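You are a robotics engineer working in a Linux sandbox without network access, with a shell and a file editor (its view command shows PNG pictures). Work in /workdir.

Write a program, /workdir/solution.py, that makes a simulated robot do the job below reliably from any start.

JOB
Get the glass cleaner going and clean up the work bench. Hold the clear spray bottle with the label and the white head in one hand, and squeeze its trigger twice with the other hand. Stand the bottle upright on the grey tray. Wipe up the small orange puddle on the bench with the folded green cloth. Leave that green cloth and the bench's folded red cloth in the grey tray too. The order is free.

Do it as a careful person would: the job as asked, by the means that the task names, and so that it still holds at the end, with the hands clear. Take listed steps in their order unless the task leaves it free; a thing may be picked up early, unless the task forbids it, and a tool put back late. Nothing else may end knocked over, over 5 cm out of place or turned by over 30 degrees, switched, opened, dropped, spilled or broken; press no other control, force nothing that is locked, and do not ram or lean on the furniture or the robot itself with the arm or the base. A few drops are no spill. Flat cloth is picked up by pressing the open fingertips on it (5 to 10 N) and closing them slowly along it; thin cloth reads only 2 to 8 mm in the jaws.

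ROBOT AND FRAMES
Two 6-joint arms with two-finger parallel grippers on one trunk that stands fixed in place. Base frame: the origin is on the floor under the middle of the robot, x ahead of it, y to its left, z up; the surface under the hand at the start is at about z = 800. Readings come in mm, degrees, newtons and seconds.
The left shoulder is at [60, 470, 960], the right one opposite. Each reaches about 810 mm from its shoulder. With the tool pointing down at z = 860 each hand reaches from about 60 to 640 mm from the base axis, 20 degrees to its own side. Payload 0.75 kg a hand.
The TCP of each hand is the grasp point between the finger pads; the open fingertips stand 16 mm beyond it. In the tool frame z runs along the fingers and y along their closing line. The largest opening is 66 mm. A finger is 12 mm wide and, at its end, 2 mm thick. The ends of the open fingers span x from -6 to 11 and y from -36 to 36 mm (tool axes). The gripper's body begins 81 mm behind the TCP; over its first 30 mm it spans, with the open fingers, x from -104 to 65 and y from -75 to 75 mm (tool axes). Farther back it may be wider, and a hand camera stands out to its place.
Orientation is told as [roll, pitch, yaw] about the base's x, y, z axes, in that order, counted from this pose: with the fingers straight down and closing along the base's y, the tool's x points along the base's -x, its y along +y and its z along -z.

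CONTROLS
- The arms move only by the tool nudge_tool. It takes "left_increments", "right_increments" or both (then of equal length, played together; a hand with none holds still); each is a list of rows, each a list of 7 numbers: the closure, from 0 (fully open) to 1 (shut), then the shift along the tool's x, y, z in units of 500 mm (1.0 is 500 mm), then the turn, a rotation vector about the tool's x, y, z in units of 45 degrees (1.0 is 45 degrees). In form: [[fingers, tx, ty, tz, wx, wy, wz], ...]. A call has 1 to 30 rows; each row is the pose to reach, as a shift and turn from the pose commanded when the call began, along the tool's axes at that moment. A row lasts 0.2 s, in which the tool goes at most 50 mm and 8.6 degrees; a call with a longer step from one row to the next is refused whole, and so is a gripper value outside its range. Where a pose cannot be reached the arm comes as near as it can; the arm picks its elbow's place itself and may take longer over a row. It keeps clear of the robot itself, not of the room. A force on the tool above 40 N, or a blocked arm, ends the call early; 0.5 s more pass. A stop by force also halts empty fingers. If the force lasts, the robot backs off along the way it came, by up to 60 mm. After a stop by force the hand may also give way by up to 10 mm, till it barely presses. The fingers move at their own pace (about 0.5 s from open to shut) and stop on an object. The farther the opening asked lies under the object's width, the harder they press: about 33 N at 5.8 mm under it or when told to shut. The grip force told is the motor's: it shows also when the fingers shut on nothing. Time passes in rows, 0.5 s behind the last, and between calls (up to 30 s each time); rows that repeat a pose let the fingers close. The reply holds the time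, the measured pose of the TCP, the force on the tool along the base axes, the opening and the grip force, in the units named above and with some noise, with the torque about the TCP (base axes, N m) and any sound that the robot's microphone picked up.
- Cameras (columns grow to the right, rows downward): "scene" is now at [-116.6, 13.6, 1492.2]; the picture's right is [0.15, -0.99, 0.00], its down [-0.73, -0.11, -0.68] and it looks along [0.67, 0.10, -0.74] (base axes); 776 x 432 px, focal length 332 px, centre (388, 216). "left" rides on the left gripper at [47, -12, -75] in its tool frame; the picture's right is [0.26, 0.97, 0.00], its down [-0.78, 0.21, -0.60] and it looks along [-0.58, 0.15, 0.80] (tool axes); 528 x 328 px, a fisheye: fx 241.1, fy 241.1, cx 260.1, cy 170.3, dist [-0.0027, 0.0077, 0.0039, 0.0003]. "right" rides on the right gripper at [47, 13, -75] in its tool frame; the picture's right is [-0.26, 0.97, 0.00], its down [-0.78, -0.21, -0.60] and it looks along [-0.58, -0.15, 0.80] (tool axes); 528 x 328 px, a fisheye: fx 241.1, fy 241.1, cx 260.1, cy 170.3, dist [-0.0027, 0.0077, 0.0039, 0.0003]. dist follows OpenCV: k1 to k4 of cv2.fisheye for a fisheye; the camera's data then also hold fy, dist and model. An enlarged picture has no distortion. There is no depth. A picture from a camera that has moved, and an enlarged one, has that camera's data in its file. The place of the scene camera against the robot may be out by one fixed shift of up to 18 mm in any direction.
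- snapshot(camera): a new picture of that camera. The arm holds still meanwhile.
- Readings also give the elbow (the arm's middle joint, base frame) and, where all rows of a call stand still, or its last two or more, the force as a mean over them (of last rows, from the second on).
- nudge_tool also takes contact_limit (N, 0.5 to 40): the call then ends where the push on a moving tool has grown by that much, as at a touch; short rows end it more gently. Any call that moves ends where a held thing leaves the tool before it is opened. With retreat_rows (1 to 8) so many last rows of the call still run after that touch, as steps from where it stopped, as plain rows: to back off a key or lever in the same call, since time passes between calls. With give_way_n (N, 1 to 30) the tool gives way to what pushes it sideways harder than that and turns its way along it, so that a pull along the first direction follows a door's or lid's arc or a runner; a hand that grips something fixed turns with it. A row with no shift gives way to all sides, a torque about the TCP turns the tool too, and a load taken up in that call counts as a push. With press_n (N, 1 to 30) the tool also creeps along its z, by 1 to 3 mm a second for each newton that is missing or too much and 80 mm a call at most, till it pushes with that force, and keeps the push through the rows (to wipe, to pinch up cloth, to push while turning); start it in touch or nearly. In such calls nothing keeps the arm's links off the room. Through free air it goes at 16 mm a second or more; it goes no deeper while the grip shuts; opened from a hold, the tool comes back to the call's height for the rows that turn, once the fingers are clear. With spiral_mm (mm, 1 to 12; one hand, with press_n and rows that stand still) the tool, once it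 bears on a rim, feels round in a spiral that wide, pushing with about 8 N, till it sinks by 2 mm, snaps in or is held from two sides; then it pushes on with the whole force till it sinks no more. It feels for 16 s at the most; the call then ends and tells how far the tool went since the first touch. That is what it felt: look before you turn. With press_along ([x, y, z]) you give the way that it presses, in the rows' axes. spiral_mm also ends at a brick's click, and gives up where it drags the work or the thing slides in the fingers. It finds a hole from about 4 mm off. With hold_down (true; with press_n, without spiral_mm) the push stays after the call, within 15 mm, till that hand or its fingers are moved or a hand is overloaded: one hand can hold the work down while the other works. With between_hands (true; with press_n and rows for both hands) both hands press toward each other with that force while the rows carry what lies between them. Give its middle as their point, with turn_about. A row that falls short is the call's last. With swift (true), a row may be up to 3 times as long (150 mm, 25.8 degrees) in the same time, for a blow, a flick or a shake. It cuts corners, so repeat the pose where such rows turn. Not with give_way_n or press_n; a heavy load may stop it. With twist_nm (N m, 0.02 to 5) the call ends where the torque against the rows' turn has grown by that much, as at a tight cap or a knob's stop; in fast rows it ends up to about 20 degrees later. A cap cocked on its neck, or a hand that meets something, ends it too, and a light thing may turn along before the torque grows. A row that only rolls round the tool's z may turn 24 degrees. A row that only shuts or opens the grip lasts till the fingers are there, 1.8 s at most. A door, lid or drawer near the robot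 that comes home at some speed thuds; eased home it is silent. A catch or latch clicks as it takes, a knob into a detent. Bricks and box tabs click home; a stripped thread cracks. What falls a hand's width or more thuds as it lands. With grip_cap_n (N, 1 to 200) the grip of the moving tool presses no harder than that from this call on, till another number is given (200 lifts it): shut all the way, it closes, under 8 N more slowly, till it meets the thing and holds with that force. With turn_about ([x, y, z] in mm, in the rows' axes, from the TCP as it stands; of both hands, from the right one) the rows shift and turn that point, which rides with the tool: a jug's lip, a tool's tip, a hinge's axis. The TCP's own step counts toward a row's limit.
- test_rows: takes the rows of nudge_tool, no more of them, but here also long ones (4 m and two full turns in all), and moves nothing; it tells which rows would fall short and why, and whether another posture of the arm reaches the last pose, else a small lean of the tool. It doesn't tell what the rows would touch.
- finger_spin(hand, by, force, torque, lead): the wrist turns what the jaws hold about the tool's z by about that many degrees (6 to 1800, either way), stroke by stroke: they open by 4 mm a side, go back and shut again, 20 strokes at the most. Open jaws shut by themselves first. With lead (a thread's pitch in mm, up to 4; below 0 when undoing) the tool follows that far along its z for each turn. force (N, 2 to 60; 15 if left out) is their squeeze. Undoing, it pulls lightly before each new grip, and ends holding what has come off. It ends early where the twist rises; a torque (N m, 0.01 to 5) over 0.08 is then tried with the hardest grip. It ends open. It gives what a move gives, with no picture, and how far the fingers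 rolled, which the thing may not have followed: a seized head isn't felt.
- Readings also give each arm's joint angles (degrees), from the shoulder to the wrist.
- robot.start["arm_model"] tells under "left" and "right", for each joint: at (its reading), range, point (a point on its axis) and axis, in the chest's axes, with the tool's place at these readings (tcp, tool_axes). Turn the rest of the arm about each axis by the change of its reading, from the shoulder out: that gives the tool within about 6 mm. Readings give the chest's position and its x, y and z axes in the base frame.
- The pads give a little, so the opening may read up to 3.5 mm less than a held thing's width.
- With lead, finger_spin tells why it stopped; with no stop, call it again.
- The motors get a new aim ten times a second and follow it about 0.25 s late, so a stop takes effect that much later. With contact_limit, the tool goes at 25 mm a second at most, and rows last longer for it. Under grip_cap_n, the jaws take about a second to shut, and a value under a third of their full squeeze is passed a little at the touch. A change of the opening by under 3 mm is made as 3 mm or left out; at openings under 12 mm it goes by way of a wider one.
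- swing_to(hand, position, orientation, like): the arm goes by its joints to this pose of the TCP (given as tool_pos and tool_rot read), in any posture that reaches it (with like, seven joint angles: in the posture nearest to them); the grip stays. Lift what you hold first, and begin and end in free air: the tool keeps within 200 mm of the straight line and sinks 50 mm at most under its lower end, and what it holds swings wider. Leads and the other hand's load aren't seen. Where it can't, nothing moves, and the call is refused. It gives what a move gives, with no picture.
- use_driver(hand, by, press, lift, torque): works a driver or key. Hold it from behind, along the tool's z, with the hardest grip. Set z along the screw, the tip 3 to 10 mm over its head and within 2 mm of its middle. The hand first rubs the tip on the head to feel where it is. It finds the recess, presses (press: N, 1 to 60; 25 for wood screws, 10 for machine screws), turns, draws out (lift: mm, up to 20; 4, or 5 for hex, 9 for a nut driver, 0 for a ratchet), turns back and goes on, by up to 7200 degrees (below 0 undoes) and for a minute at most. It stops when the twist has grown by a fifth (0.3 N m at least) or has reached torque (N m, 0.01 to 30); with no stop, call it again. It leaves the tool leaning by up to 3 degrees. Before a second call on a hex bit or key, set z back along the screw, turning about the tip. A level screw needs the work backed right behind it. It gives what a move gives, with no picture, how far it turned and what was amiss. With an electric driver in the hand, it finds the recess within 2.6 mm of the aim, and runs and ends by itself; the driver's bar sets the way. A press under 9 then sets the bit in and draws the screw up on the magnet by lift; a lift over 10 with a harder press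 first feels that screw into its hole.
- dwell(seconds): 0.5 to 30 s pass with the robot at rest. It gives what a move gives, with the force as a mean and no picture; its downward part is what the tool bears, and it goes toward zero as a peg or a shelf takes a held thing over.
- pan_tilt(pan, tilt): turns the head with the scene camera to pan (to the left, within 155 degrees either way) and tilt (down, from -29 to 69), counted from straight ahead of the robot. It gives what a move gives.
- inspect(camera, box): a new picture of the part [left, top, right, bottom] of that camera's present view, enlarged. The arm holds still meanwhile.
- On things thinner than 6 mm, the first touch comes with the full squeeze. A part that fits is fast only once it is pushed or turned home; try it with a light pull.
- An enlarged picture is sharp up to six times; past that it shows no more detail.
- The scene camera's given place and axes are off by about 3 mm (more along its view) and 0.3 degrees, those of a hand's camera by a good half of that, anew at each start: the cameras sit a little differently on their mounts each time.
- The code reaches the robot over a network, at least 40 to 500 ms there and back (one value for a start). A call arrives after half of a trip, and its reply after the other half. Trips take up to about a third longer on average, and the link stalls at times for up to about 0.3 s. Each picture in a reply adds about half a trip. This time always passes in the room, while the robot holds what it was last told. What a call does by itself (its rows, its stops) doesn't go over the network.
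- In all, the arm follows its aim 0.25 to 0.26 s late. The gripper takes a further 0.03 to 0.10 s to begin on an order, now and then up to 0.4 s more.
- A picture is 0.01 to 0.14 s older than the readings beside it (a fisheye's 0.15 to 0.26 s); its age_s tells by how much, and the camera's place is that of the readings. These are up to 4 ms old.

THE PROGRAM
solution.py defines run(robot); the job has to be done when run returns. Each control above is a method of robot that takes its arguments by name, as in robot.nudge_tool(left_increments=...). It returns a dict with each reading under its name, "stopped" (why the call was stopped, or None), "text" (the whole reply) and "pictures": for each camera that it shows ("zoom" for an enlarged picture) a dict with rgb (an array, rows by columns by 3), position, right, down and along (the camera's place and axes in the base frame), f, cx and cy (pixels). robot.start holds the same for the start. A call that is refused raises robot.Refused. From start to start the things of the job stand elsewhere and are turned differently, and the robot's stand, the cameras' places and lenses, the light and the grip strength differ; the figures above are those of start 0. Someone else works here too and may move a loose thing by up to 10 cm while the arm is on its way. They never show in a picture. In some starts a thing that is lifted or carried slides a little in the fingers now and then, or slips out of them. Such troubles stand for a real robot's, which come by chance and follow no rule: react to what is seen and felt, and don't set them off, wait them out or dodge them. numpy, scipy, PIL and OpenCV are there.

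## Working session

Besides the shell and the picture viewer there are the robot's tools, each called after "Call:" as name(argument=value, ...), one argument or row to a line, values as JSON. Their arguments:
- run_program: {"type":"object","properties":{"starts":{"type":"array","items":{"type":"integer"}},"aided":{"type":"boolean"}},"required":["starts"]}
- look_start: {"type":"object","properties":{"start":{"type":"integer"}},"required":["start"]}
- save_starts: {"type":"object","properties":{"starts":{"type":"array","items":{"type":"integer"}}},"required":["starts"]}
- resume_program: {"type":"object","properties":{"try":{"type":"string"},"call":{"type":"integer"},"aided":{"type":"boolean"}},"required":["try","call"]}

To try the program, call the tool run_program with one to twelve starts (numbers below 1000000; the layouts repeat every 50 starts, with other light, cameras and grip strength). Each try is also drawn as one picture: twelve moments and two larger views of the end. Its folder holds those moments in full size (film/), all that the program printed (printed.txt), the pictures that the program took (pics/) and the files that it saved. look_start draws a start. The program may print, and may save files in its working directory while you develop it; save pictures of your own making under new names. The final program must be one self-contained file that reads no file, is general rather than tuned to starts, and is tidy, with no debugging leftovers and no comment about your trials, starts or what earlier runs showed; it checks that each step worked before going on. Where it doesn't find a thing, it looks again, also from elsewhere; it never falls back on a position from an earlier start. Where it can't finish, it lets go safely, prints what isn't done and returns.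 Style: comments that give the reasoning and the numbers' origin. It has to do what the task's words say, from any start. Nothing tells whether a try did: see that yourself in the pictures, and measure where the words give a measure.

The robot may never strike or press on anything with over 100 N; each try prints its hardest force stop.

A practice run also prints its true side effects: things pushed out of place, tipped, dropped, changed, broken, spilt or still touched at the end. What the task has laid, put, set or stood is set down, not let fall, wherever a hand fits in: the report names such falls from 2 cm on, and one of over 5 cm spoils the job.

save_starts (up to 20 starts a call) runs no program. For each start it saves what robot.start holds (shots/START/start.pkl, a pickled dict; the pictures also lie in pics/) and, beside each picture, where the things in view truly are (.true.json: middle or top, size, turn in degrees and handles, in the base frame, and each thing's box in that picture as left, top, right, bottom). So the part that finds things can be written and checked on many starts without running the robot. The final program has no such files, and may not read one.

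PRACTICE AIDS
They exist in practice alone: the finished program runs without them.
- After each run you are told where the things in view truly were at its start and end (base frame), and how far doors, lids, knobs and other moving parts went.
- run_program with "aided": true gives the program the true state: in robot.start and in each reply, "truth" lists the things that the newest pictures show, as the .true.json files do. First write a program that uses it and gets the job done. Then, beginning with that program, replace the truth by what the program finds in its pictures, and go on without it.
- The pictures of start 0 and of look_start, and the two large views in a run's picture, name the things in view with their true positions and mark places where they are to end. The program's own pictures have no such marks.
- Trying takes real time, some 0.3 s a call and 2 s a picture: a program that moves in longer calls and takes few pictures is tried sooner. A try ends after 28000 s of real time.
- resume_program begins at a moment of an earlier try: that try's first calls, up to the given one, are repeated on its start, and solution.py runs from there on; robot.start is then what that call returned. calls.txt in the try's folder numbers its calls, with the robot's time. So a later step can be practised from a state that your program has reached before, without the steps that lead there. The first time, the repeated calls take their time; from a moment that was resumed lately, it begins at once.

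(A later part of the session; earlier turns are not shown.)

Call:
run_program(
  starts=[100,102,103,104,105,107,119],
  aided=true,
)

```text
start 100: the program ran to its end; ended at 181 s after 121 calls; force stops 0; side effects: none; picture: runs/012_start100/film.png
truly, at the start (base frame, mm): labelled spray bottle middle [480.0, 0.0, 882.0], turned -90.0 degrees; labelled spray trigger middle [480.0, 25.0, 974.0], turned to -0.0 degrees (shut 0.0, open 22.0); tray middle [367.0, 265.0, 808.0], turned -100.0 degrees; cleaning cloth middle [504.0, -153.0, 809.0], its own corners [[445.0, -54.0, 802.0], [444.0, -70.0, 807.0], [429.0, -69.0, 810.0], [454.0, -58.0, 816.0]], 29% lying open; cleaning cloth middle [569.0, 119.0, 806.0], its own corners [[516.0, 191.0, 802.0], [512.0, 180.0, 802.0], [512.0, 182.0, 806.0], [521.0, 189.0, 807.0]], 27% lying open; labelled spray head middle [480.0, 6.0, 906.0], turned -90.0 degrees; top left drawer middle [440.0, 385.0, 667.0], slid to 0.0 (shut 0.0, open 400.0)
truly, at the end (base frame, mm): labelled spray bottle middle [399.0, 175.0, 886.0], turned 117.0 degrees; labelled spray trigger middle [411.0, 153.0, 978.0], turned to -0.0 degrees (shut 0.0, open 22.0); tray middle [367.0, 265.0, 808.0], turned -100.0 degrees; cleaning cloth middle [504.0, -153.0, 809.0], its own corners [[445.0, -54.0, 802.0], [444.0, -70.0, 807.0], [429.0, -69.0, 810.0], [454.0, -58.0, 816.0]], 29% lying open; cleaning cloth middle [569.0, 119.0, 806.0], its own corners [[516.0, 191.0, 802.0], [512.0, 180.0, 802.0], [512.0, 182.0, 806.0], [521.0, 189.0, 807.0]], 27% lying open; labelled spray head middle [402.0, 170.0, 910.0], turned 117.0 degrees
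truly, parts that move: labelled spray trigger turns from 0 (shut) to 22 (open) degrees: -0 at the start, -0 to 22 on the way, -0 at the end; top left drawer slides from 0 (shut) to 400 (open) mm: 0 at the start, 0 to 0 on the way, 0 at the end
scrambled 0  TRUE [479.0, 9.0, 882.0] 357.0 t0 -0.0
All steps are done.
real 300

start 102: the program ran to its end; ended at 187 s after 146 calls; force stops 0; side effects: none; picture: runs/012_start102/film.png
truly, at the start (base frame, mm): labelled spray bottle middle [480.0, 100.0, 882.0], turned -90.0 degrees; tray middle [358.0, 259.0, 808.0], turned 178.0 degrees; cleaning cloth middle [504.0, -53.0, 809.0], its own corners [[445.0, 46.0, 802.0], [444.0, 30.0, 807.0], [429.0, 31.0, 810.0], [454.0, 42.0, 816.0]], 29% lying open; cleaning cloth middle [569.0, 219.0, 806.0], its own corners [[516.0, 291.0, 802.0], [512.0, 280.0, 802.0], [512.0, 282.0, 806.0], [521.0, 289.0, 807.0]], 27% lying open; labelled spray head middle [480.0, 106.0, 906.0], turned -90.0 degrees; top left drawer middle [440.0, 485.0, 667.0], slid to 0.0 (shut 0.0, open 400.0); squeegee middle [640.0, 590.0, 812.0], turned -2.0 degrees
truly, at the end (base frame, mm): labelled spray bottle middle [277.0, 210.0, 886.0], turned -87.0 degrees; labelled spray trigger middle [275.0, 235.0, 978.0], turned to -0.0 degrees (shut 0.0, open 22.0); tray middle [358.0, 259.0, 808.0], turned 178.0 degrees; cleaning cloth middle [504.0, -53.0, 809.0], its own corners [[445.0, 46.0, 802.0], [444.0, 30.0, 807.0], [429.0, 31.0, 810.0], [454.0, 42.0, 816.0]], 29% lying open; cleaning cloth middle [569.0, 219.0, 806.0], its own corners [[516.0, 291.0, 802.0], [512.0, 280.0, 802.0], [512.0, 282.0, 806.0], [521.0, 289.0, 807.0]], 27% lying open; labelled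 spray head middle [276.0, 216.0, 910.0], turned -87.0 degrees
truly, parts that move: top left drawer slides from 0 (shut) to 400 (open) mm: 0 at the start, 0 to 0 on the way, 0 at the end; labelled spray trigger turns from 0 (shut) to 22 (open) degrees: -0 at the start, -0 to 22 on the way, -0 at the end; hand wash bottle pump slides from 0 (shut) to 13 (open) mm: -0 at the start, -0 to -0 on the way, -0 at the end; top right drawer slides from 0 (shut) to 400 (open) mm: 0 at the start, 0 to 0 on the way, 0 at the end; left cupboard door turns from 0 (shut) to 95 (open) degrees: 0 at the start, 0 to 0 on the way, 0 at the end
scrambled 2  TRUE [619.0, 60.0, 882.0] 125.0 t0 -0.0
All steps are done.
real 326

start 103: the program ran to its end; ended at 288 s after 173 calls; force stops 0; side effects: none; picture: runs/012_start103/film.png
truly, at the start (base frame, mm): labelled spray bottle middle [480.0, 100.0, 882.0], turned -90.0 degrees; labelled spray trigger middle [480.0, 125.0, 974.0], turned to -0.0 degrees (shut 0.0, open 22.0); tray middle [334.0, 257.0, 808.0], turned 2.0 degrees; cleaning cloth middle [504.0, -53.0, 809.0], its own corners [[445.0, 46.0, 802.0], [444.0, 30.0, 807.0], [429.0, 31.0, 810.0], [454.0, 42.0, 816.0]], 29% lying open; cleaning cloth middle [569.0, 219.0, 806.0], its own corners [[516.0, 291.0, 802.0], [512.0, 280.0, 802.0], [512.0, 282.0, 806.0], [521.0, 289.0, 807.0]], 27% lying open; labelled spray head middle [480.0, 106.0, 906.0], turned -90.0 degrees; top left drawer middle [440.0, 485.0, 667.0], slid to 0.0 (shut 0.0, open 400.0); squeegee middle [640.0, 590.0, 812.0], turned -2.0 degrees
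truly, at the end (base frame, mm): labelled spray bottle middle [250.0, 199.0, 886.0], turned -86.0 degrees; labelled spray trigger middle [248.0, 224.0, 978.0], turned to -0.0 degrees (shut 0.0, open 22.0); tray middle [334.0, 257.0, 808.0], turned 2.0 degrees; cleaning cloth middle [504.0, -53.0, 809.0], its own corners [[445.0, 46.0, 802.0], [444.0, 30.0, 807.0], [429.0, 31.0, 810.0], [454.0, 42.0, 816.0]], 29% lying open; cleaning cloth middle [569.0, 219.0, 806.0], its own corners [[516.0, 291.0, 802.0], [512.0, 280.0, 802.0], [512.0, 282.0, 806.0], [521.0, 289.0, 807.0]], 27% lying open; labelled spray head middle [249.0, 205.0, 910.0], turned -86.0 degrees
truly, parts that move: labelled spray trigger turns from 0 (shut) to 22 (open) degrees: -0 at the start, -0 to 22 on the way, -0 at the end; top left drawer slides from 0 (shut) to 400 (open) mm: 0 at the start, 0 to 0 on the way, 0 at the end; left cupboard door turns from 0 (shut) to 95 (open) degrees: 0 at the start, 0 to 0 on the way, 0 at the end
scramble the left hand does not see the bottle
scrambled 3  TRUE [503.0, 107.0, 882.0] 3.0 t0 -0.0
squeezing the trigger twice: there is no room or reach to bring both hands to the bottle
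All steps are done.
real 441

start 104: the program ran to its end; ended at 235 s after 171 calls; force stops 0; side effects: none; picture: runs/012_start104/film.png
truly, at the start (base frame, mm): labelled spray bottle middle [480.0, -50.0, 882.0], turned -90.0 degrees; labelled spray trigger middle [480.0, -25.0, 974.0], turned to -0.0 degrees (shut 0.0, open 22.0); tray middle [338.0, 163.0, 808.0], turned 94.0 degrees; cleaning cloth middle [504.0, -203.0, 809.0], its own corners [[445.0, -104.0, 802.0], [444.0, -120.0, 807.0], [429.0, -119.0, 810.0], [454.0, -108.0, 816.0]], 29% lying open; cleaning cloth middle [569.0, 69.0, 806.0], its own corners [[516.0, 141.0, 802.0], [512.0, 130.0, 802.0], [512.0, 132.0, 806.0], [521.0, 139.0, 807.0]], 27% lying open; labelled spray head middle [480.0, -44.0, 906.0], turned -90.0 degrees; top left drawer middle [440.0, 335.0, 667.0], slid to 0.0 (shut 0.0, open 400.0)
truly, at the end (base frame, mm): labelled spray bottle middle [389.0, 86.0, 886.0], turned 109.0 degrees; labelled spray trigger middle [397.0, 62.0, 978.0], turned to -0.0 degrees (shut 0.0, open 22.0); tray middle [338.0, 163.0, 808.0], turned 94.0 degrees; cleaning cloth middle [504.0, -203.0, 809.0], its own corners [[445.0, -104.0, 802.0], [444.0, -120.0, 807.0], [429.0, -119.0, 810.0], [454.0, -108.0, 816.0]], 29% lying open; cleaning cloth middle [569.0, 69.0, 806.0], its own corners [[516.0, 141.0, 802.0], [512.0, 130.0, 802.0], [512.0, 132.0, 806.0], [521.0, 139.0, 807.0]], 27% lying open
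truly, parts that move: labelled spray trigger turns from 0 (shut) to 22 (open) degrees: -0 at the start, -0 to 22 on the way, -0 at the end; top left drawer slides from 0 (shut) to 400 (open) mm: 0 at the start, 0 to 0 on the way, 0 at the end
scrambled 4  TRUE [433.0, -4.0, 882.0] 181.0 t0 -0.0
All steps are done.
real 394

start 105: the program ran to its end; ended at 159 s after 91 calls; force stops 0; side effects: none; picture: runs/012_start105/film.png
truly, at the start (base frame, mm): labelled spray bottle middle [480.0, -50.0, 882.0], turned -90.0 degrees; labelled spray trigger middle [480.0, -25.0, 974.0], turned to -0.0 degrees (shut 0.0, open 22.0); tray middle [375.0, 148.0, 808.0], turned -91.0 degrees; cleaning cloth middle [504.0, -203.0, 809.0], its own corners [[445.0, -104.0, 802.0], [444.0, -120.0, 807.0], [429.0, -119.0, 810.0], [454.0, -108.0, 816.0]], 29% lying open; cleaning cloth middle [569.0, 69.0, 806.0], its own corners [[516.0, 141.0, 802.0], [512.0, 130.0, 802.0], [512.0, 132.0, 806.0], [521.0, 139.0, 807.0]], 27% lying open; labelled spray head middle [480.0, -44.0, 906.0], turned -90.0 degrees; top left drawer middle [440.0, 335.0, 667.0], slid to 0.0 (shut 0.0, open 400.0)
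truly, at the end (base frame, mm): labelled spray bottle middle [328.0, 70.0, 886.0], turned -93.0 degrees; labelled spray trigger middle [329.0, 95.0, 978.0], turned to -0.0 degrees (shut 0.0, open 22.0); tray middle [375.0, 148.0, 808.0], turned -91.0 degrees; cleaning cloth middle [504.0, -203.0, 809.0], its own corners [[445.0, -104.0, 802.0], [444.0, -120.0, 807.0], [429.0, -119.0, 810.0], [454.0, -108.0, 816.0]], 29% lying open; cleaning cloth middle [569.0, 69.0, 806.0], its own corners [[516.0, 141.0, 802.0], [512.0, 130.0, 802.0], [512.0, 132.0, 806.0], [521.0, 139.0, 807.0]], 27% lying open
truly, parts that move: labelled spray trigger turns from 0 (shut) to 22 (open) degrees: -0 at the start, -0 to 22 on the way, -0 at the end; top left drawer slides from 0 (shut) to 400 (open) mm: 0 at the start, 0 to 0 on the way, 0 at the end; top right drawer slides from 0 (shut) to 400 (open) mm: 0 at the start, 0 to 0 on the way, 0 at the end; hand wash bottle pump slides from 0 (shut) to 13 (open) mm: -0 at the start, -0 to -0 on the way, -0 at the end
scrambled 5  TRUE [480.0, -50.0, 882.0] 90.0 t0 -0.0
squeezing the trigger twice: the bottle has been moved
All steps are done.
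real 244

start 107: the program ran to its end; ended at 131 s after 77 calls; force stops 0; side effects: none; picture: runs/012_start107/film.png
truly, at the start (base frame, mm): labelled spray bottle middle [480.0, 50.0, 882.0], turned -90.0 degrees; labelled spray trigger middle [480.0, 75.0, 974.0], turned to -0.0 degrees (shut 0.0, open 22.0); tray middle [373.0, 246.0, 808.0], turned -92.0 degrees; cleaning cloth middle [504.0, -103.0, 809.0], its own corners [[445.0, -4.0, 802.0], [444.0, -20.0, 807.0], [429.0, -19.0, 810.0], [454.0, -8.0, 816.0]], 29% lying open; cleaning cloth middle [569.0, 169.0, 806.0], its own corners [[516.0, 241.0, 802.0], [512.0, 230.0, 802.0], [512.0, 232.0, 806.0], [521.0, 239.0, 807.0]], 27% lying open; labelled spray head middle [480.0, 56.0, 906.0], turned -90.0 degrees
truly, at the end (base frame, mm): labelled spray bottle middle [314.0, 171.0, 886.0], turned -90.0 degrees; labelled spray trigger middle [314.0, 196.0, 978.0], turned to -0.0 degrees (shut 0.0, open 22.0); tray middle [373.0, 246.0, 808.0], turned -92.0 degrees; cleaning cloth middle [504.0, -103.0, 809.0], its own corners [[445.0, -4.0, 802.0], [444.0, -20.0, 807.0], [429.0, -19.0, 810.0], [454.0, -8.0, 816.0]], 29% lying open; cleaning cloth middle [569.0, 169.0, 806.0], its own corners [[516.0, 241.0, 802.0], [512.0, 230.0, 802.0], [512.0, 232.0, 806.0], [521.0, 239.0, 807.0]], 27% lying open; labelled spray head middle [314.0, 177.0, 910.0], turned -90.0 degrees
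truly, parts that move: labelled spray trigger turns from 0 (shut) to 22 (open) degrees: -0 at the start, -0 to 22 on the way, -0 at the end; top left drawer slides from 0 (shut) to 400 (open) mm: 0 at the start, 0 to 0 on the way, 0 at the end; left cupboard door turns from 0 (shut) to 95 (open) degrees: 0 at the start, 0 to 0 on the way, 0 at the end
scrambled 7  TRUE [480.0, 50.0, 882.0] 90.0 t0 -0.0
All steps are done.
real 218

start 119: the program ran to its end; ended at 65 s after 47 calls; force stops 0; side effects: none; picture: runs/012_start119/film.png
truly, at the start (base frame, mm): labelled spray bottle middle [480.0, 50.0, 882.0], turned -90.0 degrees; labelled spray trigger middle [480.0, 75.0, 974.0], turned to -0.0 degrees (shut 0.0, open 22.0); tray middle [368.0, 312.0, 808.0], turned 91.0 degrees; cleaning cloth middle [504.0, -103.0, 809.0], its own corners [[445.0, -4.0, 802.0], [444.0, -20.0, 807.0], [429.0, -19.0, 810.0], [454.0, -8.0, 816.0]], 29% lying open; cleaning cloth middle [569.0, 169.0, 806.0], its own corners [[516.0, 241.0, 802.0], [512.0, 230.0, 802.0], [512.0, 232.0, 806.0], [521.0, 239.0, 807.0]], 27% lying open; labelled spray head middle [480.0, 56.0, 906.0], turned -90.0 degrees
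truly, at the end (base frame, mm): labelled spray bottle middle [418.0, 239.0, 886.0], turned -126.0 degrees; labelled spray trigger middle [433.0, 259.0, 978.0], turned to -0.0 degrees (shut 0.0, open 22.0); tray middle [368.0, 312.0, 808.0], turned 91.0 degrees; cleaning cloth middle [504.0, -103.0, 809.0], its own corners [[445.0, -4.0, 802.0], [444.0, -20.0, 807.0], [429.0, -19.0, 810.0], [454.0, -8.0, 816.0]], 29% lying open; cleaning cloth middle [569.0, 169.0, 806.0], its own corners [[516.0, 241.0, 802.0], [512.0, 230.0, 802.0], [512.0, 232.0, 806.0], [521.0, 239.0, 807.0]], 27% lying open; labelled spray head middle [422.0, 244.0, 910.0], turned -126.0 degrees
truly, parts that move: labelled spray trigger turns from 0 (shut) to 22 (open) degrees: -0 at the start, -0 to -0 on the way, -0 at the end; top left drawer slides from 0 (shut) to 400 (open) mm: 0 at the start, 0 to 0 on the way, 0 at the end; middle left drawer slides from 0 (shut) to 400 (open) mm: 0 at the start, 0 to 0 on the way, 0 at the end
scrambled 19  TRUE [480.0, 50.0, 882.0] 90.0 t0 -0.0
All steps are done.
real 104
```

```bash
cd /workdir && ls && wc -l src/* && cat build.sh && cat src/p0_head.py src/p1_geom.py src/p2_motion.py
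```

```text
build.sh
dev
pics
runs
shots
solution.py
src
start0
tmp
   26 src/p0_head.py
  158 src/p1_geom.py
  258 src/p2_motion.py
   54 src/p3_camera.py
  221 src/p4_bottle.py
  205 src/p5_bench.py
  137 src/p6_plan.py
  143 src/p7_cloth.py
  230 src/p8_hold.py
  271 src/p9_job.py
 1703 total
#!/bin/sh
# ./build.sh            -> clean solution.py ; ./build.sh trace [extra.py] -> with logging
cd /workdir; cat src/p[0-9]*.py > dev/cur.py
if [ "$1" = trace ]; then cat dev/cur.py dev/harness.py dev/trace.py $2 > solution.py; else cp dev/cur.py solution.py; fi
python3 -c "import runpy;runpy.run_path('/workdir/solution.py')"; wc -l dev/cur.py
"""Prime the glass cleaner, wipe up the puddle and put bottle and cloths in the tray.

Units are mm, degrees, newtons and seconds; places are in the base frame.
"""
import itertools
from collections import Counter
from contextlib import contextmanager, suppress
from dataclasses import dataclass
from functools import partial

import cv2
import numpy as np
from scipy import ndimage
from scipy.spatial.transform import Rotation

BENCH = 800.0
SAFE_HEIGHT = BENCH + 275  # the bottle (205), the fingertips (16) and a swing's sinking (50)
CLOTH_CARRY = BENCH + 120  # fingertips' height: a cloth hangs 90 mm below them, the rim is 16
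BOTTLE_CARRY = BENCH + 36  # its foot's height: over the rim, and no long fall if it slips
BETWEEN_ARMS = np.array([430.0, 0.0, BENCH])  # both hands reach here with ease
UP = np.array([0.0, 0.0, 1.0])


class Failed(Exception):
    """A step did not work."""


# ------------------------------------------------------------------ geometry

def turn(axes, degrees):
    return Rotation.from_euler(axes, degrees, degrees=True).as_matrix()


def turn_by(vector):
    return Rotation.from_rotvec(vector, degrees=True).as_matrix()


def turn_vector(matrix):
    return Rotation.from_matrix(matrix).as_rotvec(degrees=True)


def wrap(degrees, period=360.0):
    return (degrees + period / 2) % period - period / 2


def bearing(vector):
    return float(np.degrees(np.arctan2(vector[1], vector[0])))


def heading(degrees):
    return np.array([np.cos(np.radians(degrees)), np.sin(np.radians(degrees)), 0.0])


def unit(vector):
    return vector / np.maximum(np.linalg.norm(vector, axis=-1, keepdims=True), 1e-9)


def at_height(point, z):
    return np.array([point[0], point[1], z], float)


def apart(a, b):
    """Distance of two places as seen from above."""
    return float(np.hypot(a[0] - b[0], a[1] - b[1]))


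def rings(*levels):
    """Points of a round upright shape from (radius, z) pairs."""
    return np.array([r * heading(a) + z * UP for r, z in levels for a in range(0, 360, 15)])


def between(start, end, shift, angle=15.0):
    """Evenly spaced poses after start up to end, at most shift and angle apart."""
    way, spin = end[0] - start[0], turn_vector(start[1].T @ end[1])
    count = int(np.ceil(max(np.linalg.norm(way) / shift, np.linalg.norm(spin) / angle, 1)))
    return [(start[0] + way * k / count, start[1] @ turn_by(spin * k / count))
            for k in range(1, count + 1)]


def through(start, waypoints, shift, angle=15.0):
    """Poses after start along straight lines through waypoints, at most shift and angle apart."""
    poses = [start]
    for waypoint in waypoints:
        poses += between(poses[-1], waypoint, shift, angle)
    return poses[1:]


TOOL_DOWN = np.diag([-1.0, 1.0, -1.0])


def pointing(azimuth, dip):
    """Tool axes for fingers that point toward azimuth, dip below level, and close level."""
    return turn("z", azimuth) @ turn("y", dip - 90) @ TOOL_DOWN


# Link lengths and joint ranges as robot.start["arm_model"] gives them. The upper arm is
# an L of 300 by 60 mm. Joints here: waist, shoulder, elbow, forearm, wrist, roll.
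SHOULDERS = {"left": np.array([60.0, 470.0, 960.0]), "right": np.array([60.0, -470.0, 960.0])}
UPPER_ARM = np.array([60.0, 0.0, 300.0])
FOREARM, HAND = 300.0, 200.0
JOINT_LOW = np.array([-175.0, -104.0, 2.0, -175.0, -105.0, -175.0])
JOINT_HIGH = np.array([175.0, 70.0, 178.0, 175.0, 126.0, 175.0])


def arm_points(side, q):
    """Elbow, wrist, TCP and tool axes at the joint angles q."""
    elbow = SHOULDERS[side] + turn("ZY", q[:2]) @ UPPER_ARM
    forearm = turn("ZY", [q[0], q[1] + q[2] - 90])
    wrist = elbow + FOREARM * forearm[:, 0]
    tool = forearm @ turn("XYX", q[3:]) @ turn("y", 90)
    return elbow, wrist, wrist + HAND * tool[:, 2], tool


def tool_pose(side, q):
    return arm_points(side, q)[2:]


def joint_angles(side, position, axes, bend):
    """Joint angles for a tool pose with the wrist bent down (bend 1) or up (-1), or None."""
    reach = position - HAND * axes[:, 2] - SHOULDERS[side]
    span, upper = np.linalg.norm(reach), np.linalg.norm(UPPER_ARM)
    if not 60 < span < upper + FOREARM - 0.5:
        return None

    def corner(near, far):
        return np.degrees(np.arccos((near**2 + span**2 - far**2) / (2 * near * span)))

    rise = np.degrees(np.arcsin(reach[2] / span))
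    shoulder = bearing(UPPER_ARM[::2]) - rise - corner(upper, FOREARM)
    slope = corner(FOREARM, upper) - rise
    hand = turn("ZY", [bearing(reach), slope]).T @ axes
    wrist = bend * np.degrees(np.arccos(np.clip(hand[0, 2], -1, 1)))
    twist = bearing([-bend * hand[2, 2], bend * hand[1, 2]])
    rest = turn("XY", [twist, wrist]).T @ hand
    return np.array([bearing(reach), shoulder, 90 + slope - shoulder,
                     twist, wrist, bearing(rest[1:, 1])])


def reaches(side, position, axes, bend):
    """Whether the pose is within the arm's range, with room left for corrections."""
    q = joint_angles(side, position, axes, bend)
    # The arm is straight at an elbow angle of 11; 34 leaves 12 mm of stretch.
    return q is not None and q[2] > 34 and bool(np.all((q > JOINT_LOW + 2) & (q < JOINT_HIGH - 2)))


def way_up(side, q):
    """Joint angles from q on, with only the shoulder turning, until the hand is above everything."""
    way = [q]
    while tool_pose(side, way[-1])[0][2] < SAFE_HEIGHT and way[-1][1] > JOINT_LOW[1] + 8:
        way.append(way[-1] - [0, 3, 0, 0, 0, 0])
    return way


# The open gripper as balls (x, y, z, radius) in the tool frame, after its given outline.
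HAND_BALLS = np.array(
    [(0, s * y, z, r) for s in (-1, 1) for y, z, r in ((35, 8, 8), (44, -28, 16), (52, -62, 24))]
    + [(0, y, -93, 30) for y in (-54, -27, 0, 27, 54)]                  # the fingers' rail
    + [(47, 0, -78, 24), (-45, 0, -105, 28), (-80, 0, -106, 33)]        # camera and bracket
    + [(0, 0, z, 35) for z in (-135, -170, -200)], float)               # wrist motors

# A finger's corners in the tool frame, y counted outward from its pad.
FINGER = np.array([(x, y, z) for xs, ys, z in (((-4, 8), (0, 4), 16), ((-14, 14), (5, 26), -22),
                                               ((-20, 27), (8, 55), -50), ((-20, 20), (12, 55), -75))
                   for x in xs for y in ys], float)


def arm_balls(side, position, axes):
    """The gripper and the arm at a tool pose, as balls (x, y, z, radius) in the base frame."""
    balls = np.c_[position + HAND_BALLS[:, :3] @ axes.T, HAND_BALLS[:, 3]]
    q = joint_angles(side, position, axes, 1)
    if q is None:
        return balls
    elbow, wrist = arm_points(side, q)[:2]
    links = np.r_[np.linspace(wrist, elbow, 8), np.linspace(elbow, SHOULDERS[side], 8)]
    return np.r_[balls, np.c_[links, np.repeat([38.0, 58.0], 8)]]


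def gap(balls, others):
    """The least distance between two sets of balls."""
    if not len(balls) or not len(others):
        return np.inf
    between = np.linalg.norm(balls[:, None, :3] - others[None, :, :3], axis=2)
    return float((between - balls[:, None, 3] - others[None, :, 3]).min())


# -------------------------------------------------------------------- motion

ROW_TIME, ROW_SHIFT, ROW_TURN, MAX_ROWS = 0.2, 48.0, 8.2, 30  # just within nudge_tool's limits
OPEN, SHUT = 0.0, 1.0
ONE_LAYER = 1.5  # fingers that are shut farther than this hold not even thin cloth


class Arm:
    """One arm, moved along straight lines with its joints' friction taken into account.

    A joint rests behind its command by an angle that depends on the way it last turned. At
    the shoulder, which bears the arm, this grows with the reach, to 30 mm at the tool. The
    rows lead each joint by that angle, and every free move refines the estimate.
    """

    def __init__(self, rig, side):
        self.rig, self.side = rig, side
        self.grip = OPEN if self.width > 60 else SHUT
        # Command minus reading after a joint has turned down (row 0) or up (row 1) its
        # scale, as measured on the free arm. The shoulder's is per metre out to the wrist.
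        self.leads = np.array([[-0.15, -5.5, -0.75, -0.1, -0.2, -0.35],
                               [0.15, -0.5, 0.0, 0.3, 0.05, 0.35]])
        self.command = self.pose
        self.command_known = False
        self.resting = False  # whether the hand has borne down since its last free move

    @property
    def position(self):
        return np.array(self.rig.readings[self.side + "_tool_pos"], float)

    @property
    def axes(self):
        return turn("xyz", self.rig.readings[self.side + "_tool_rot"]) @ TOOL_DOWN

    @property
    def pose(self):
        return self.position, self.axes

    @property
    def width(self):
        return self.rig.readings[self.side + "_width"]

    @property
    def bend(self):
        return 1 if self.rig.readings[self.side + "_joint angles"][5] >= 0 else -1

    def _joints(self, position, axes, near=None):
        """Joint angles in the present posture, or in the one nearest to the angles near."""
        options = [joint_angles(self.side, position, axes, b) for b in (self.bend, -self.bend)]
        if near is None or options[0] is None:
            return options[0]
        return min((near + wrap(q - near) for q in options), key=lambda q: np.abs(q - near).sum())

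    def _lead_scale(self, q):
        wrist = arm_points(self.side, q)[1]
        return np.array([1, apart(wrist, SHOULDERS[self.side]) / 1000, 1, 1, 1, 1])

    def _lead(self, poses):
        """The commands that take the tool through poses, and the way each joint last turns."""
        q = self._joints(*self.pose)
        told = self._joints(*self.command, near=q)
        lead = np.zeros(6) if q is None or told is None else told - q
        mark, ways, commands = q, np.zeros(6), []
        for position, axes in poses:
            angles = self._joints(position, axes, near=q)
            if angles is None or mark is None:
                commands.append((position, axes))
                continue
            q = angles
            turning = np.abs(q - mark) > 0.12  # about 1 mm at the tool
            ways = np.where(turning, np.sign(q - mark), ways)
            mark = np.where(turning, q, mark)
            usual = np.where(ways > 0, self.leads[1], self.leads[0]) * self._lead_scale(q)
            # Not all at once, so that a small correction rather falls short than overshoots.
            lead = np.where(ways != 0, lead + 0.8 * (usual - lead), lead)
            commands.append(tool_pose(self.side, q + lead))
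        return commands, ways

    def _learn(self, ways, before):
        """After a free move: refine the leads, or find the command again if it was lost."""
        q = self._joints(*self.pose, near=before)
        told = self._joints(*self.command, near=q)
        if before is None or q is None or told is None:
            return
        scale, rows = self._lead_scale(q), (ways > 0).astype(int)
        usual = self.leads[rows, range(6)]
        moved = (q - before) * ways > 0.6
        if not self.command_known:
            self.command = tool_pose(self.side, np.where(ways != 0, q + usual * scale, told))
            self.command_known = bool(moved[1])
        elif moved[1]:
            # Only the shoulder's lead differs enough between arms and loads to matter.
            seen = np.clip((told - q)[1] / scale[1], -8.0, 1.5)
            self.leads[rows[1], 1] += 0.6 * (seen - usual[1])

    def _play(self, commands, grip=None, **options):
        """Send commanded poses as rows; the grip changes evenly over them."""
        poses = through(self.command, commands, ROW_SHIFT, ROW_TURN)
        grips = np.linspace(self.grip, self.grip if grip is None else grip, len(poses) + 1)[1:]
        for first in range(0, len(poses), MAX_ROWS):
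            origin, axes = self.command
            part = list(zip(grips, poses))[first:first + MAX_ROWS]
            rows = [np.r_[g, axes.T @ (p - origin) / 500, turn_vector(axes.T @ a) / 45].tolist()
                    for g, (p, a) in part]
            reply = self.rig.call("nudge_tool", **{self.side + "_increments": rows}, **options)
            self.grip, self.command = part[-1]
            stopped = reply["stopped"] or next((k for k in reply if "out of reach" in k), None)
            if stopped:
                self.command, self.command_known = self.pose, False
                raise Failed(stopped)

    def follow(self, waypoints, speed=200.0, grip=None):
        """Go through (position, axes) waypoints."""
        poses = through(self.pose, waypoints, speed * ROW_TIME, min(7.0, speed / 16))
        before, self.resting = self._joints(*self.pose), False
        commands, ways = self._lead(poses)
        # The repeated row lets the arm settle: a hand camera's picture is 0.26 s old.
        self._play(commands + commands[-1:], grip)
        self._learn(ways, before)

    def move(self, position, axes=None, speed=200.0, within=np.inf, grip=None):
        """Go straight to a pose, and correct up to twice until the tool is within so many mm."""
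        axes = self.axes if axes is None else axes
        for tries_left in (2, 1, 0):
            try:
                self.follow([(position, axes)], speed, grip)
                if np.linalg.norm(self.position - position) <= within:
                    break
            except Failed:
                # In a nearly straight arm the joints' friction alone can read as 40 N.
                if not tries_left or self.rig.readings[self.side + "_joint angles"][3] > 50:
                    raise
                speed /= 3

    def _swing(self, start, end, splits=2):
        """Go from joint angles to joint angles, which may change the way the wrist is bent."""
        position, axes = tool_pose(self.side, end)
        # The robot counts a fixed third joint, and the left arm's rolls the other way round.
        mirror = 1 if self.side == "right" else -1
        like = np.insert(end * [mirror, 1, 1, mirror, 1, mirror], 2, 0.0)
        angles = Rotation.from_matrix(axes @ TOOL_DOWN).as_euler("xyz", degrees=True)
        try:
            reply = self.rig.call("swing_to", hand=self.side, position=position.tolist(),
                                  orientation=angles.tolist(), like=like.tolist())
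        except Failed:
            if not splits:
                raise
            # A swing that strays too far from the straight line is refused; halves stray less.
            self._swing(start, (start + end) / 2, splits - 1)
            self._swing((start + end) / 2, end, splits - 1)
            return
        self.command_known = not reply["stopped"]
        self.command = (position, axes) if self.command_known else self.pose
        if reply["stopped"]:
            raise Failed(reply["stopped"])

    def travel(self, position, axes, bend):
        """Go to a pose like a crane: up above everything, across, and down."""
        start, end = self._joints(*self.pose), joint_angles(self.side, position, axes, bend)
        if start is None:  # a stretched arm has to bend before it can be raised
            self.move(self.position + 30 * unit(SHOULDERS[self.side] - self.position) + 10 * UP)
            start = self._joints(*self.pose)
        if start is None or end is None:
            raise Failed(f"the {self.side} arm cannot get to {np.round(position)}")
        up, down = way_up(self.side, start), way_up(self.side, end)[::-1]
        if len(up) > 1:
            self.follow([tool_pose(self.side, q) for q in up[1:]])
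        self._swing(up[-1], down[0])
        self.follow([tool_pose(self.side, q) for q in down])

    def park(self):
        """Out of the scene camera's view of the bench, and out of the other arm's way."""
        place = at_height(SHOULDERS[self.side] * [4, 1.08, 1], SAFE_HEIGHT + 5)
        if np.linalg.norm(self.position - place) > 30:
            self.travel(place, TOOL_DOWN, 1)

    def set_grip(self, grip, rows=1):
        self._play([self.command] * rows, grip)

    def press(self, force, places=(), rows=1, speed=150.0, grip=None):
        """Bear down with force, for so many rows and then while sliding through places."""
        origin, axes = self.command
        level = [(at_height(place, origin[2]), axes) for place in places]
        poses = [self.command] * rows + through(self.command, level, speed * ROW_TIME)
        self._play(poses, grip, press_n=force, press_along=(-axes.T @ UP).tolist())
        # The command has crept down by an untold amount; the arm gives about 1 mm to a newton.
        self.command = (at_height(poses[-1][0], self.position[2] - force), axes)
        self.command_known = False

    def touch_down(self, force):
        """Sink until the tool, or what it holds, rests on something with that force."""
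        for call in range(20):  # some 7 mm each: enough from any carrying height
            height = self.position[2]
            self.press(force, rows=5)
            # The first call may be used up by the joints' friction alone.
            self.resting = call > 0 and height - self.position[2] < 2.5
            if self.resting:
                return
        raise Failed(f"the {self.side} hand met nothing below it")

    def withdraw(self):
        """Set down what is held, let go slowly, back out until clear of a bottle, and park."""
        if self.grip != OPEN:
            if self.width > ONE_LAYER and not self.resting:
                self.move(self.position - 3 * UP, speed=5)  # takes up the shoulder's friction
                self.touch_down(4)
            self.set_grip(OPEN, rows=4)
        back = self.position - 90 * self.axes[:, 2]
        if self.position[2] < SAFE_HEIGHT - 30 and reaches(self.side, back, self.axes, self.bend):
            self.move(back, speed=80)
        self.park()

    def look(self):
        """This hand's picture, with its own fingers blacked out."""
        camera = self.rig.picture(self.side)
        for side in (-1, 1):
            finger = (FINGER + [0, self.width / 2, 0]) * [1, side, 1]
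            camera.black_out(self.position + finger @ self.axes.T)
        return camera


class Rig:
    """The robot with its latest readings."""

    def __init__(self, robot):
        self.robot = robot
        self.readings = dict(robot.start)
        self.sounds = []
        self.overview = None
        self.arms = [Arm(self, side) for side in SHOULDERS]

    def call(self, control, **arguments):
        try:
            reply = getattr(self.robot, control)(**arguments)
        except self.robot.Refused as refusal:
            raise Failed(f"{control} was refused: {refusal}") from None
        self.readings.update(reply)
        if reply.get("heard"):
            self.sounds.append(reply["heard"])
        return reply

    def picture(self, camera):
        return Camera(self.call("snapshot", camera=camera)["pictures"][camera])

    def face(self, pan, tilt):
        self.call("pan_tilt", pan=pan, tilt=tilt)
        self.overview = self.picture("scene")

    def close_up(self, middle, radius, height=0.0):
        """An enlarged scene picture of an upright cylinder that stands on middle."""
        pixels = self.overview.project(middle + rings((radius, 0), (radius, height)))
        size = np.array(self.overview.rgb.shape[1::-1])
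        low = np.clip(pixels.min(0), 0, size - 20)
        high = np.clip(pixels.max(0), low + 20, size)
        box = [int(v) for v in (*low, *high)]
        return Camera(self.call("inspect", camera="scene", box=box)["pictures"]["zoom"])
```

```bash
cd /workdir && cat src/p3_camera.py src/p4_bottle.py
```

```text
# ------------------------------------------------------------------- cameras

class Camera:
    """A picture with the geometry of the camera that took it."""

    def __init__(self, data):
        self.rgb = np.array(data["rgb"], np.uint8, order="C")
        self.position = np.array(data["position"], float)
        self.axes = np.array([data["right"], data["down"], data["along"]], float).T
        self.focal = float(data["f"])
        self.centre = np.array([data["cx"], data["cy"]], float)
        self.fisheye = data.get("dist") if data.get("model") == "fisheye" else None

    def project(self, points):
        local = (points - self.position) @ self.axes
        if self.fisheye is None:
            return self.centre + self.focal * local[..., :2] / np.maximum(local[..., 2:], 1.0)
        angle = np.arctan2(np.linalg.norm(local[..., :2], axis=-1), local[..., 2])
        radius = angle * np.polyval([*self.fisheye[::-1], 1.0], angle**2)
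        return self.centre + self.focal * radius[..., None] * unit(local[..., :2])

    def on_level(self, pixels, z):
        """Where the sight lines through pixels (of a picture without distortion) meet level z."""
        slope = (np.asarray(pixels, float) - self.centre) / self.focal
        rays = slope @ self.axes[:, :2].T + self.axes[:, 2]
        return self.position + rays * (z - self.position[2]) / np.minimum(rays[..., 2:], -1e-6)

    def colours(self, points):
        """The picture's colour at a grid of points; black outside the picture."""
        return cv2.remap(self.rgb, self.project(points).astype(np.float32), None, cv2.INTER_LINEAR)

    def black_out(self, points):
        """Hide all within the hull of points; black counts as not seen."""
        hull = cv2.convexHull(np.round(self.project(points)).astype(np.int32))
        cv2.fillConvexPoly(self.rgb, hull, (0, 0, 0))

    def black_out_balls(self, balls):
        depths = (balls[:, :3] - self.position) @ self.axes[:, 2]
        for pixel, radius in zip(self.project(balls[:, :3]), self.focal * balls[:, 3] / depths):
            if 0 < radius < 2 * self.focal:
                cv2.circle(self.rgb, tuple(map(int, pixel)), int(radius), (0, 0, 0), -1)

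    def facing(self, point, scale, size):
        """The picture redrawn upright and undistorted about point, scale pixels to the mm there."""
        along = unit(point - self.position)
        right = unit(np.cross(along, UP))
        down = np.cross(along, right)
        x, y = np.meshgrid(*(np.arange(n) - n // 2 for n in size))
        grid = point + (x[..., None] * right + y[..., None] * down) / scale
        return Camera({"rgb": self.colours(grid), "position": self.position, "right": right,
                       "down": down, "along": along, "cx": size[0] // 2, "cy": size[1] // 2,
                       "f": scale * np.linalg.norm(point - self.position)})


# --------------------------------------------------------- finding the bottle
#
# The bottle is clear and its head nearly the bench's colour, so it is found by its outline.
# Its frame: origin in the middle of the foot, x toward the nozzle, z up. The sizes below are
# measured from enlarged side views.

BOTTLE_RADIUS, BOTTLE_HEIGHT = 23.6, 205.0
COLLAR = 159.0 * UP
WAIST = 68.0 * UP  # the middle of the label, about where the weight is
SURE = 0.5  # the true bottle shows 0.6 to 0.8 of its outline, chance matches 0.4 at most


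def slab(half_width, *corners):
    """Points of a flat part from its (x, z) corners; its edges are rounded by about 2 mm."""
    outer = np.array(corners, float)
    inner = outer - 1.8 * unit(outer - outer.mean(0))
    return np.array([(x, side * y, z) for side in (-1, 1)
                     for y, shape in ((half_width - 1.8, outer), (half_width, inner))
                     for x, z in shape])


WHITE_PARTS = [
    rings((14.1, 151.5), (14.1, 167)),                                            # collar
    rings((8.2, 167), (8.2, 186)),                                                # stem
    slab(8.7, (-26, 188), (-24, 183), (-20, 180), (-4, 180.5), (6, 187.5),        # head, rear
         (6, 205), (-10, 205), (-15, 203.3), (-19.5, 199.5)),
    slab(8.7, (-4, 187), (24, 190), (26.3, 193), (26.3, 203), (24, 205), (-4, 205)),  # front
    rings((6.4, 25), (6.0, 37.8))[:, ::-1] + 197.2 * UP,                          # nozzle
    slab(5.0, (17, 190), (25, 190), (26, 176), (19, 173)),                        # trigger, root
    slab(5.0, (24, 179), (35.8, 158), (34.5, 155.5), (31.5, 156), (19, 173)),     # and blade
]
GLASS_PARTS = [rings((21, 0), (BOTTLE_RADIUS, 4), (BOTTLE_RADIUS, 122), (20.5, 132), (11.2, 149))]
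# The label goes round the back of the bottle; its upper and lower edges.
LABEL_EDGES = [np.array([BOTTLE_RADIUS * heading(a) + z * UP for a in range(105, 256, 15)])
               for z in (52.5, 85.5)]


@dataclass
class Bottle:
    foot: np.ndarray
    axes: np.ndarray
    match: float = 0.0  # the share of its outline that the picture showed

    @classmethod
    def standing(cls, foot, nozzle):
        return cls(np.array(foot, float), turn("z", nozzle))

    def point(self, local):
        return self.foot + np.asarray(local, float) @ self.axes.T

    def moved(self, shift=0.0, spin=(0.0, 0.0, 0.0)):
        """The bottle turned about its collar by a rotation vector, and shifted."""
        axes = turn_by(spin) @ self.axes
        return Bottle(self.point(COLLAR) + shift - axes @ COLLAR, axes)

    @property
    def nozzle(self):
        return bearing(self.axes[:, 0])

    @property
    def tilt(self):
        return float(np.degrees(np.arccos(np.clip(self.axes[2, 2], -1, 1))))

    def balls(self):
        body = [(*self.point((0, 0, z)), 25) for z in range(20, 150, 20)]
        return np.array(body + [(*self.point((6, 0, z)), 33) for z in (165, 185)])


def edge_samples(camera, starts, ends, step):
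    """Points along edges, step pixels apart, with the edges' normals in the picture."""
    way = camera.project(ends) - camera.project(starts)
    length = np.linalg.norm(way, axis=1)
    total = np.cumsum(length)
    run = np.arange(step / 2, total[-1], step)
    edge = np.searchsorted(total, run)
    share = 1 - (total[edge] - run) / length[edge]
    points = starts[edge] + share[:, None] * (ends - starts)[edge]
    return points, unit(way[edge, ::-1] * [1, -1])


def outline(camera, bottle, step):
    """The bottle's outline as points in its own frame, their normals and which are white."""
    hulls = []
    for part in WHITE_PARTS + GLASS_PARTS:
        points = bottle.point(part)
        order = cv2.convexHull(camera.project(points).astype(np.float32), returnPoints=False)
        hulls.append(points[order[:, 0]])
    corners = [camera.project(hull) for hull in hulls]
    sides = [unit((np.roll(c, -1, 0) - c)[:, ::-1] * [1, -1]) for c in corners]
    found = []
    for index, hull in enumerate(hulls):
        # The white parts show best and tell the turn, so they are sampled more densely.
        white = index < len(WHITE_PARTS)
        points, normals = edge_samples(camera, hull, np.roll(hull, -1, 0),
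                                       step if white else 2 * step)
        pixels, free = camera.project(points), np.ones(len(points), bool)
        for other in range(len(WHITE_PARTS) if white else len(hulls)):
            if other != index:
                beyond = pixels @ sides[other].T - (corners[other] * sides[other]).sum(1)
                free &= beyond.max(1) > -0.1
        found.append((points[free], normals[free], np.full(free.sum(), white)))
    for edge in map(bottle.point, LABEL_EDGES):
        points, normals = edge_samples(camera, edge[:-1], edge[1:], 2 * step)
        outward = ((points - bottle.foot) @ bottle.axes)[:, :2] @ bottle.axes[:, :2].T
        free = (unit(outward) * unit(camera.position - points)).sum(1) > 0.2
        found.append((points[free], normals[free], np.zeros(free.sum(), bool)))
    points, normals, white = (np.concatenate(column) for column in zip(*found))
    return (points - bottle.foot) @ bottle.axes, normals, white


class Edges:
    """The edges of an upright view, for matching outlines to it."""

    def __init__(self, view):
        self.view = view
        # In the logarithm an edge is as strong in shadow as in full light.
        light = np.log(cv2.cvtColor(view.rgb, cv2.COLOR_RGB2GRAY).astype(np.float32) + 20)
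        light = cv2.GaussianBlur(light, (0, 0), 0.9)
        self.seen = seen = cv2.erode(view.rgb.any(2).astype(np.uint8), np.ones((9, 9), np.uint8))
        slope = np.dstack(np.gradient(light)[::-1]) * seen[..., None]
        # Beyond 2 % a pixel, twice the bench's grain, all edges count nearly the same.
        self.slope = (slope / np.sqrt((slope**2).sum(2, keepdims=True) + 0.02**2)).astype(np.float32)
        self.raw = slope.astype(np.float32)
        self.field = cv2.GaussianBlur(self._doubled(self.slope), (0, 0), 1.0)

    @staticmethod
    def _doubled(vectors):
        """Directions at twice their angle, so that dark-to-light equals light-to-dark."""
        x, y = vectors[..., 0], vectors[..., 1]
        return np.stack([x * x - y * y, 2 * x * y], -1).astype(np.float32)

    def slide(self, bottle, reach):
        """The bottle shifted across the view, by up to reach mm, to where it matches best."""
        view = self.view
        local, normals, _ = outline(view, bottle, 2.0)
        mm = (bottle.point(COLLAR) - view.position) @ view.axes[:, 2] / view.focal
        margin = int(reach / mm)
        pixels = np.round(view.project(bottle.point(local))).astype(int)
        low, size = pixels.min(0), np.ptp(pixels, axis=0) + 1
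        template = np.zeros((size[1], size[0], 2), np.float32)
        template[tuple((pixels - low).T[::-1])] = self._doubled(normals)
        crop = np.float32([[1, 0, margin - low[0]], [0, 1, margin - low[1]]])
        window = cv2.warpAffine(self.field, crop, tuple(map(int, size + 2 * margin)))
        _, best, _, at = cv2.minMaxLoc(cv2.matchTemplate(window, template, cv2.TM_CCORR))
        found = bottle.moved(view.axes[:, :2] @ (np.array(at) - margin) * mm)
        found.match = best / len(local)
        return found

    def _across(self, field, pixels, normals, offsets):
        places = pixels[:, None] + normals[:, None] * offsets[:, None]
        return cv2.remap(field, places.astype(np.float32), None, cv2.INTER_LINEAR)

    def fit(self, bottle, spread):
        """Pull the outline onto the nearest edges. spread: how far each of the three shifts
        and three turns is expected to change; it settles what the view leaves open."""
        view, change = self.view, np.zeros(6)
        for reach in (7, 6, 5, 4, 3, 3, 2.5, 2.5):
            now = bottle.moved(change[:3], change[3:])
            local, normals, _ = outline(view, now, 3.0)
            pixels = view.project(now.point(local))
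            offsets = np.arange(-reach, reach + 0.1, 0.25)
            slope = self._across(self.raw, pixels, normals, offsets)
            along = np.abs((slope * normals[:, None]).sum(2))
            strength = along * (along / (np.linalg.norm(slope, axis=2) + 1e-6))**4
            best = (np.sqrt(strength) * np.exp(-0.5 * (offsets / reach)**2)).argmax(1)
            miss, strength = offsets[best], strength[np.arange(len(best)), best]
            nudged = [bottle.moved(c[:3], c[3:]) for c in change + 0.1 * np.eye(6)]
            effect = np.array([((view.project(n.point(local)) - pixels) * normals).sum(1) / 0.1
                               for n in nudged]).T
            step, prior = np.zeros(6), 4 / np.square(spread)
            for _ in range(4):
                weight = strength / (strength + 0.015) / (1 + ((miss - effect @ step) / (reach / 3))**2)
                step = np.linalg.solve(effect.T * weight @ effect + np.diag(prior),
                                       effect.T * weight @ miss - prior * change)
            change += step
        found = bottle.moved(change[:3], change[3:])
        local, normals, white = outline(view, found, 3.0)
        pixels, offsets = view.project(found.point(local)), np.array([-1.0, 0.0, 1.0])
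        slope = self._across(self.slope, pixels, normals, offsets)
        agreement = (self._doubled(slope) * self._doubled(normals)[:, None]).sum(2).max(1)
        weights = np.where(white, 1.0, 0.5)
        in_view = weights @ self._across(self.seen, pixels, normals, offsets).min(1)
        found.match = float(weights @ agreement / max(in_view, 0.5 * weights.sum()))
        return found


def match_bottle(camera, guesses, reach, spread, settle=lambda bottle: bottle, keep=4):
    """The pose that fits the picture best, searched within reach mm of each guess."""
    middle = np.mean([guess.point((0, 0, 120)) for guess in guesses], axis=0)
    size = np.array([280, 300]) + 2 * int(reach)
    coarse = Edges(camera.facing(middle, 1.0, size))
    rough = sorted((coarse.slide(guess, reach) for guess in guesses), key=lambda b: -b.match)
    fine = Edges(camera.facing(middle, 2.0, 2 * size))
    return max((fine.fit(settle(bottle), spread) for bottle in rough[:keep]), key=lambda b: b.match)


def bottle_from_hand(camera, guess, rough=False):
    """The bottle as a hand's camera places it, so with the same error as that hand's readings.

    A rough guess may be off by the errors of two arms together. The bottle looks different
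    that far from the guess, so a second search starts from what the first one found.
    """
    wide = [(range(-36, 37, 12), range(-15, 16, 3), 100), (range(-24, 25, 8), range(-9, 10, 3), 25)]
    for depths, leans, reach in wide if rough else [((-8, 0, 8), (-3, 0, 3), 20)]:
        sight = unit(guess.point(COLLAR) - camera.position)
        guesses = [guess.moved(depth * sight, lean * sight) for depth in depths for lean in leans]
        guess = match_bottle(camera, guesses, reach, np.array([10, 10, 10, 4, 4, 8.0]))
    return guess


def bottle_from_afar(camera, guesses, reach, known=UP, lean=1.5, keep=4):
    """The bottle in a scene picture. That hardly tells its distance, so its place along the
    direction known is taken from the guesses. lean: by how much it may lean sideways."""
    def settle(bottle):
        sight = bottle.point(COLLAR) - camera.position
        return bottle.moved(sight * ((guesses[0].point(WAIST) - bottle.point(WAIST)) @ known) / (sight @ known))

    spread = np.r_[10.1 - 10 * np.abs(known), lean, 1.5, 15]
    return match_bottle(camera, guesses, reach, spread, settle, keep)
```

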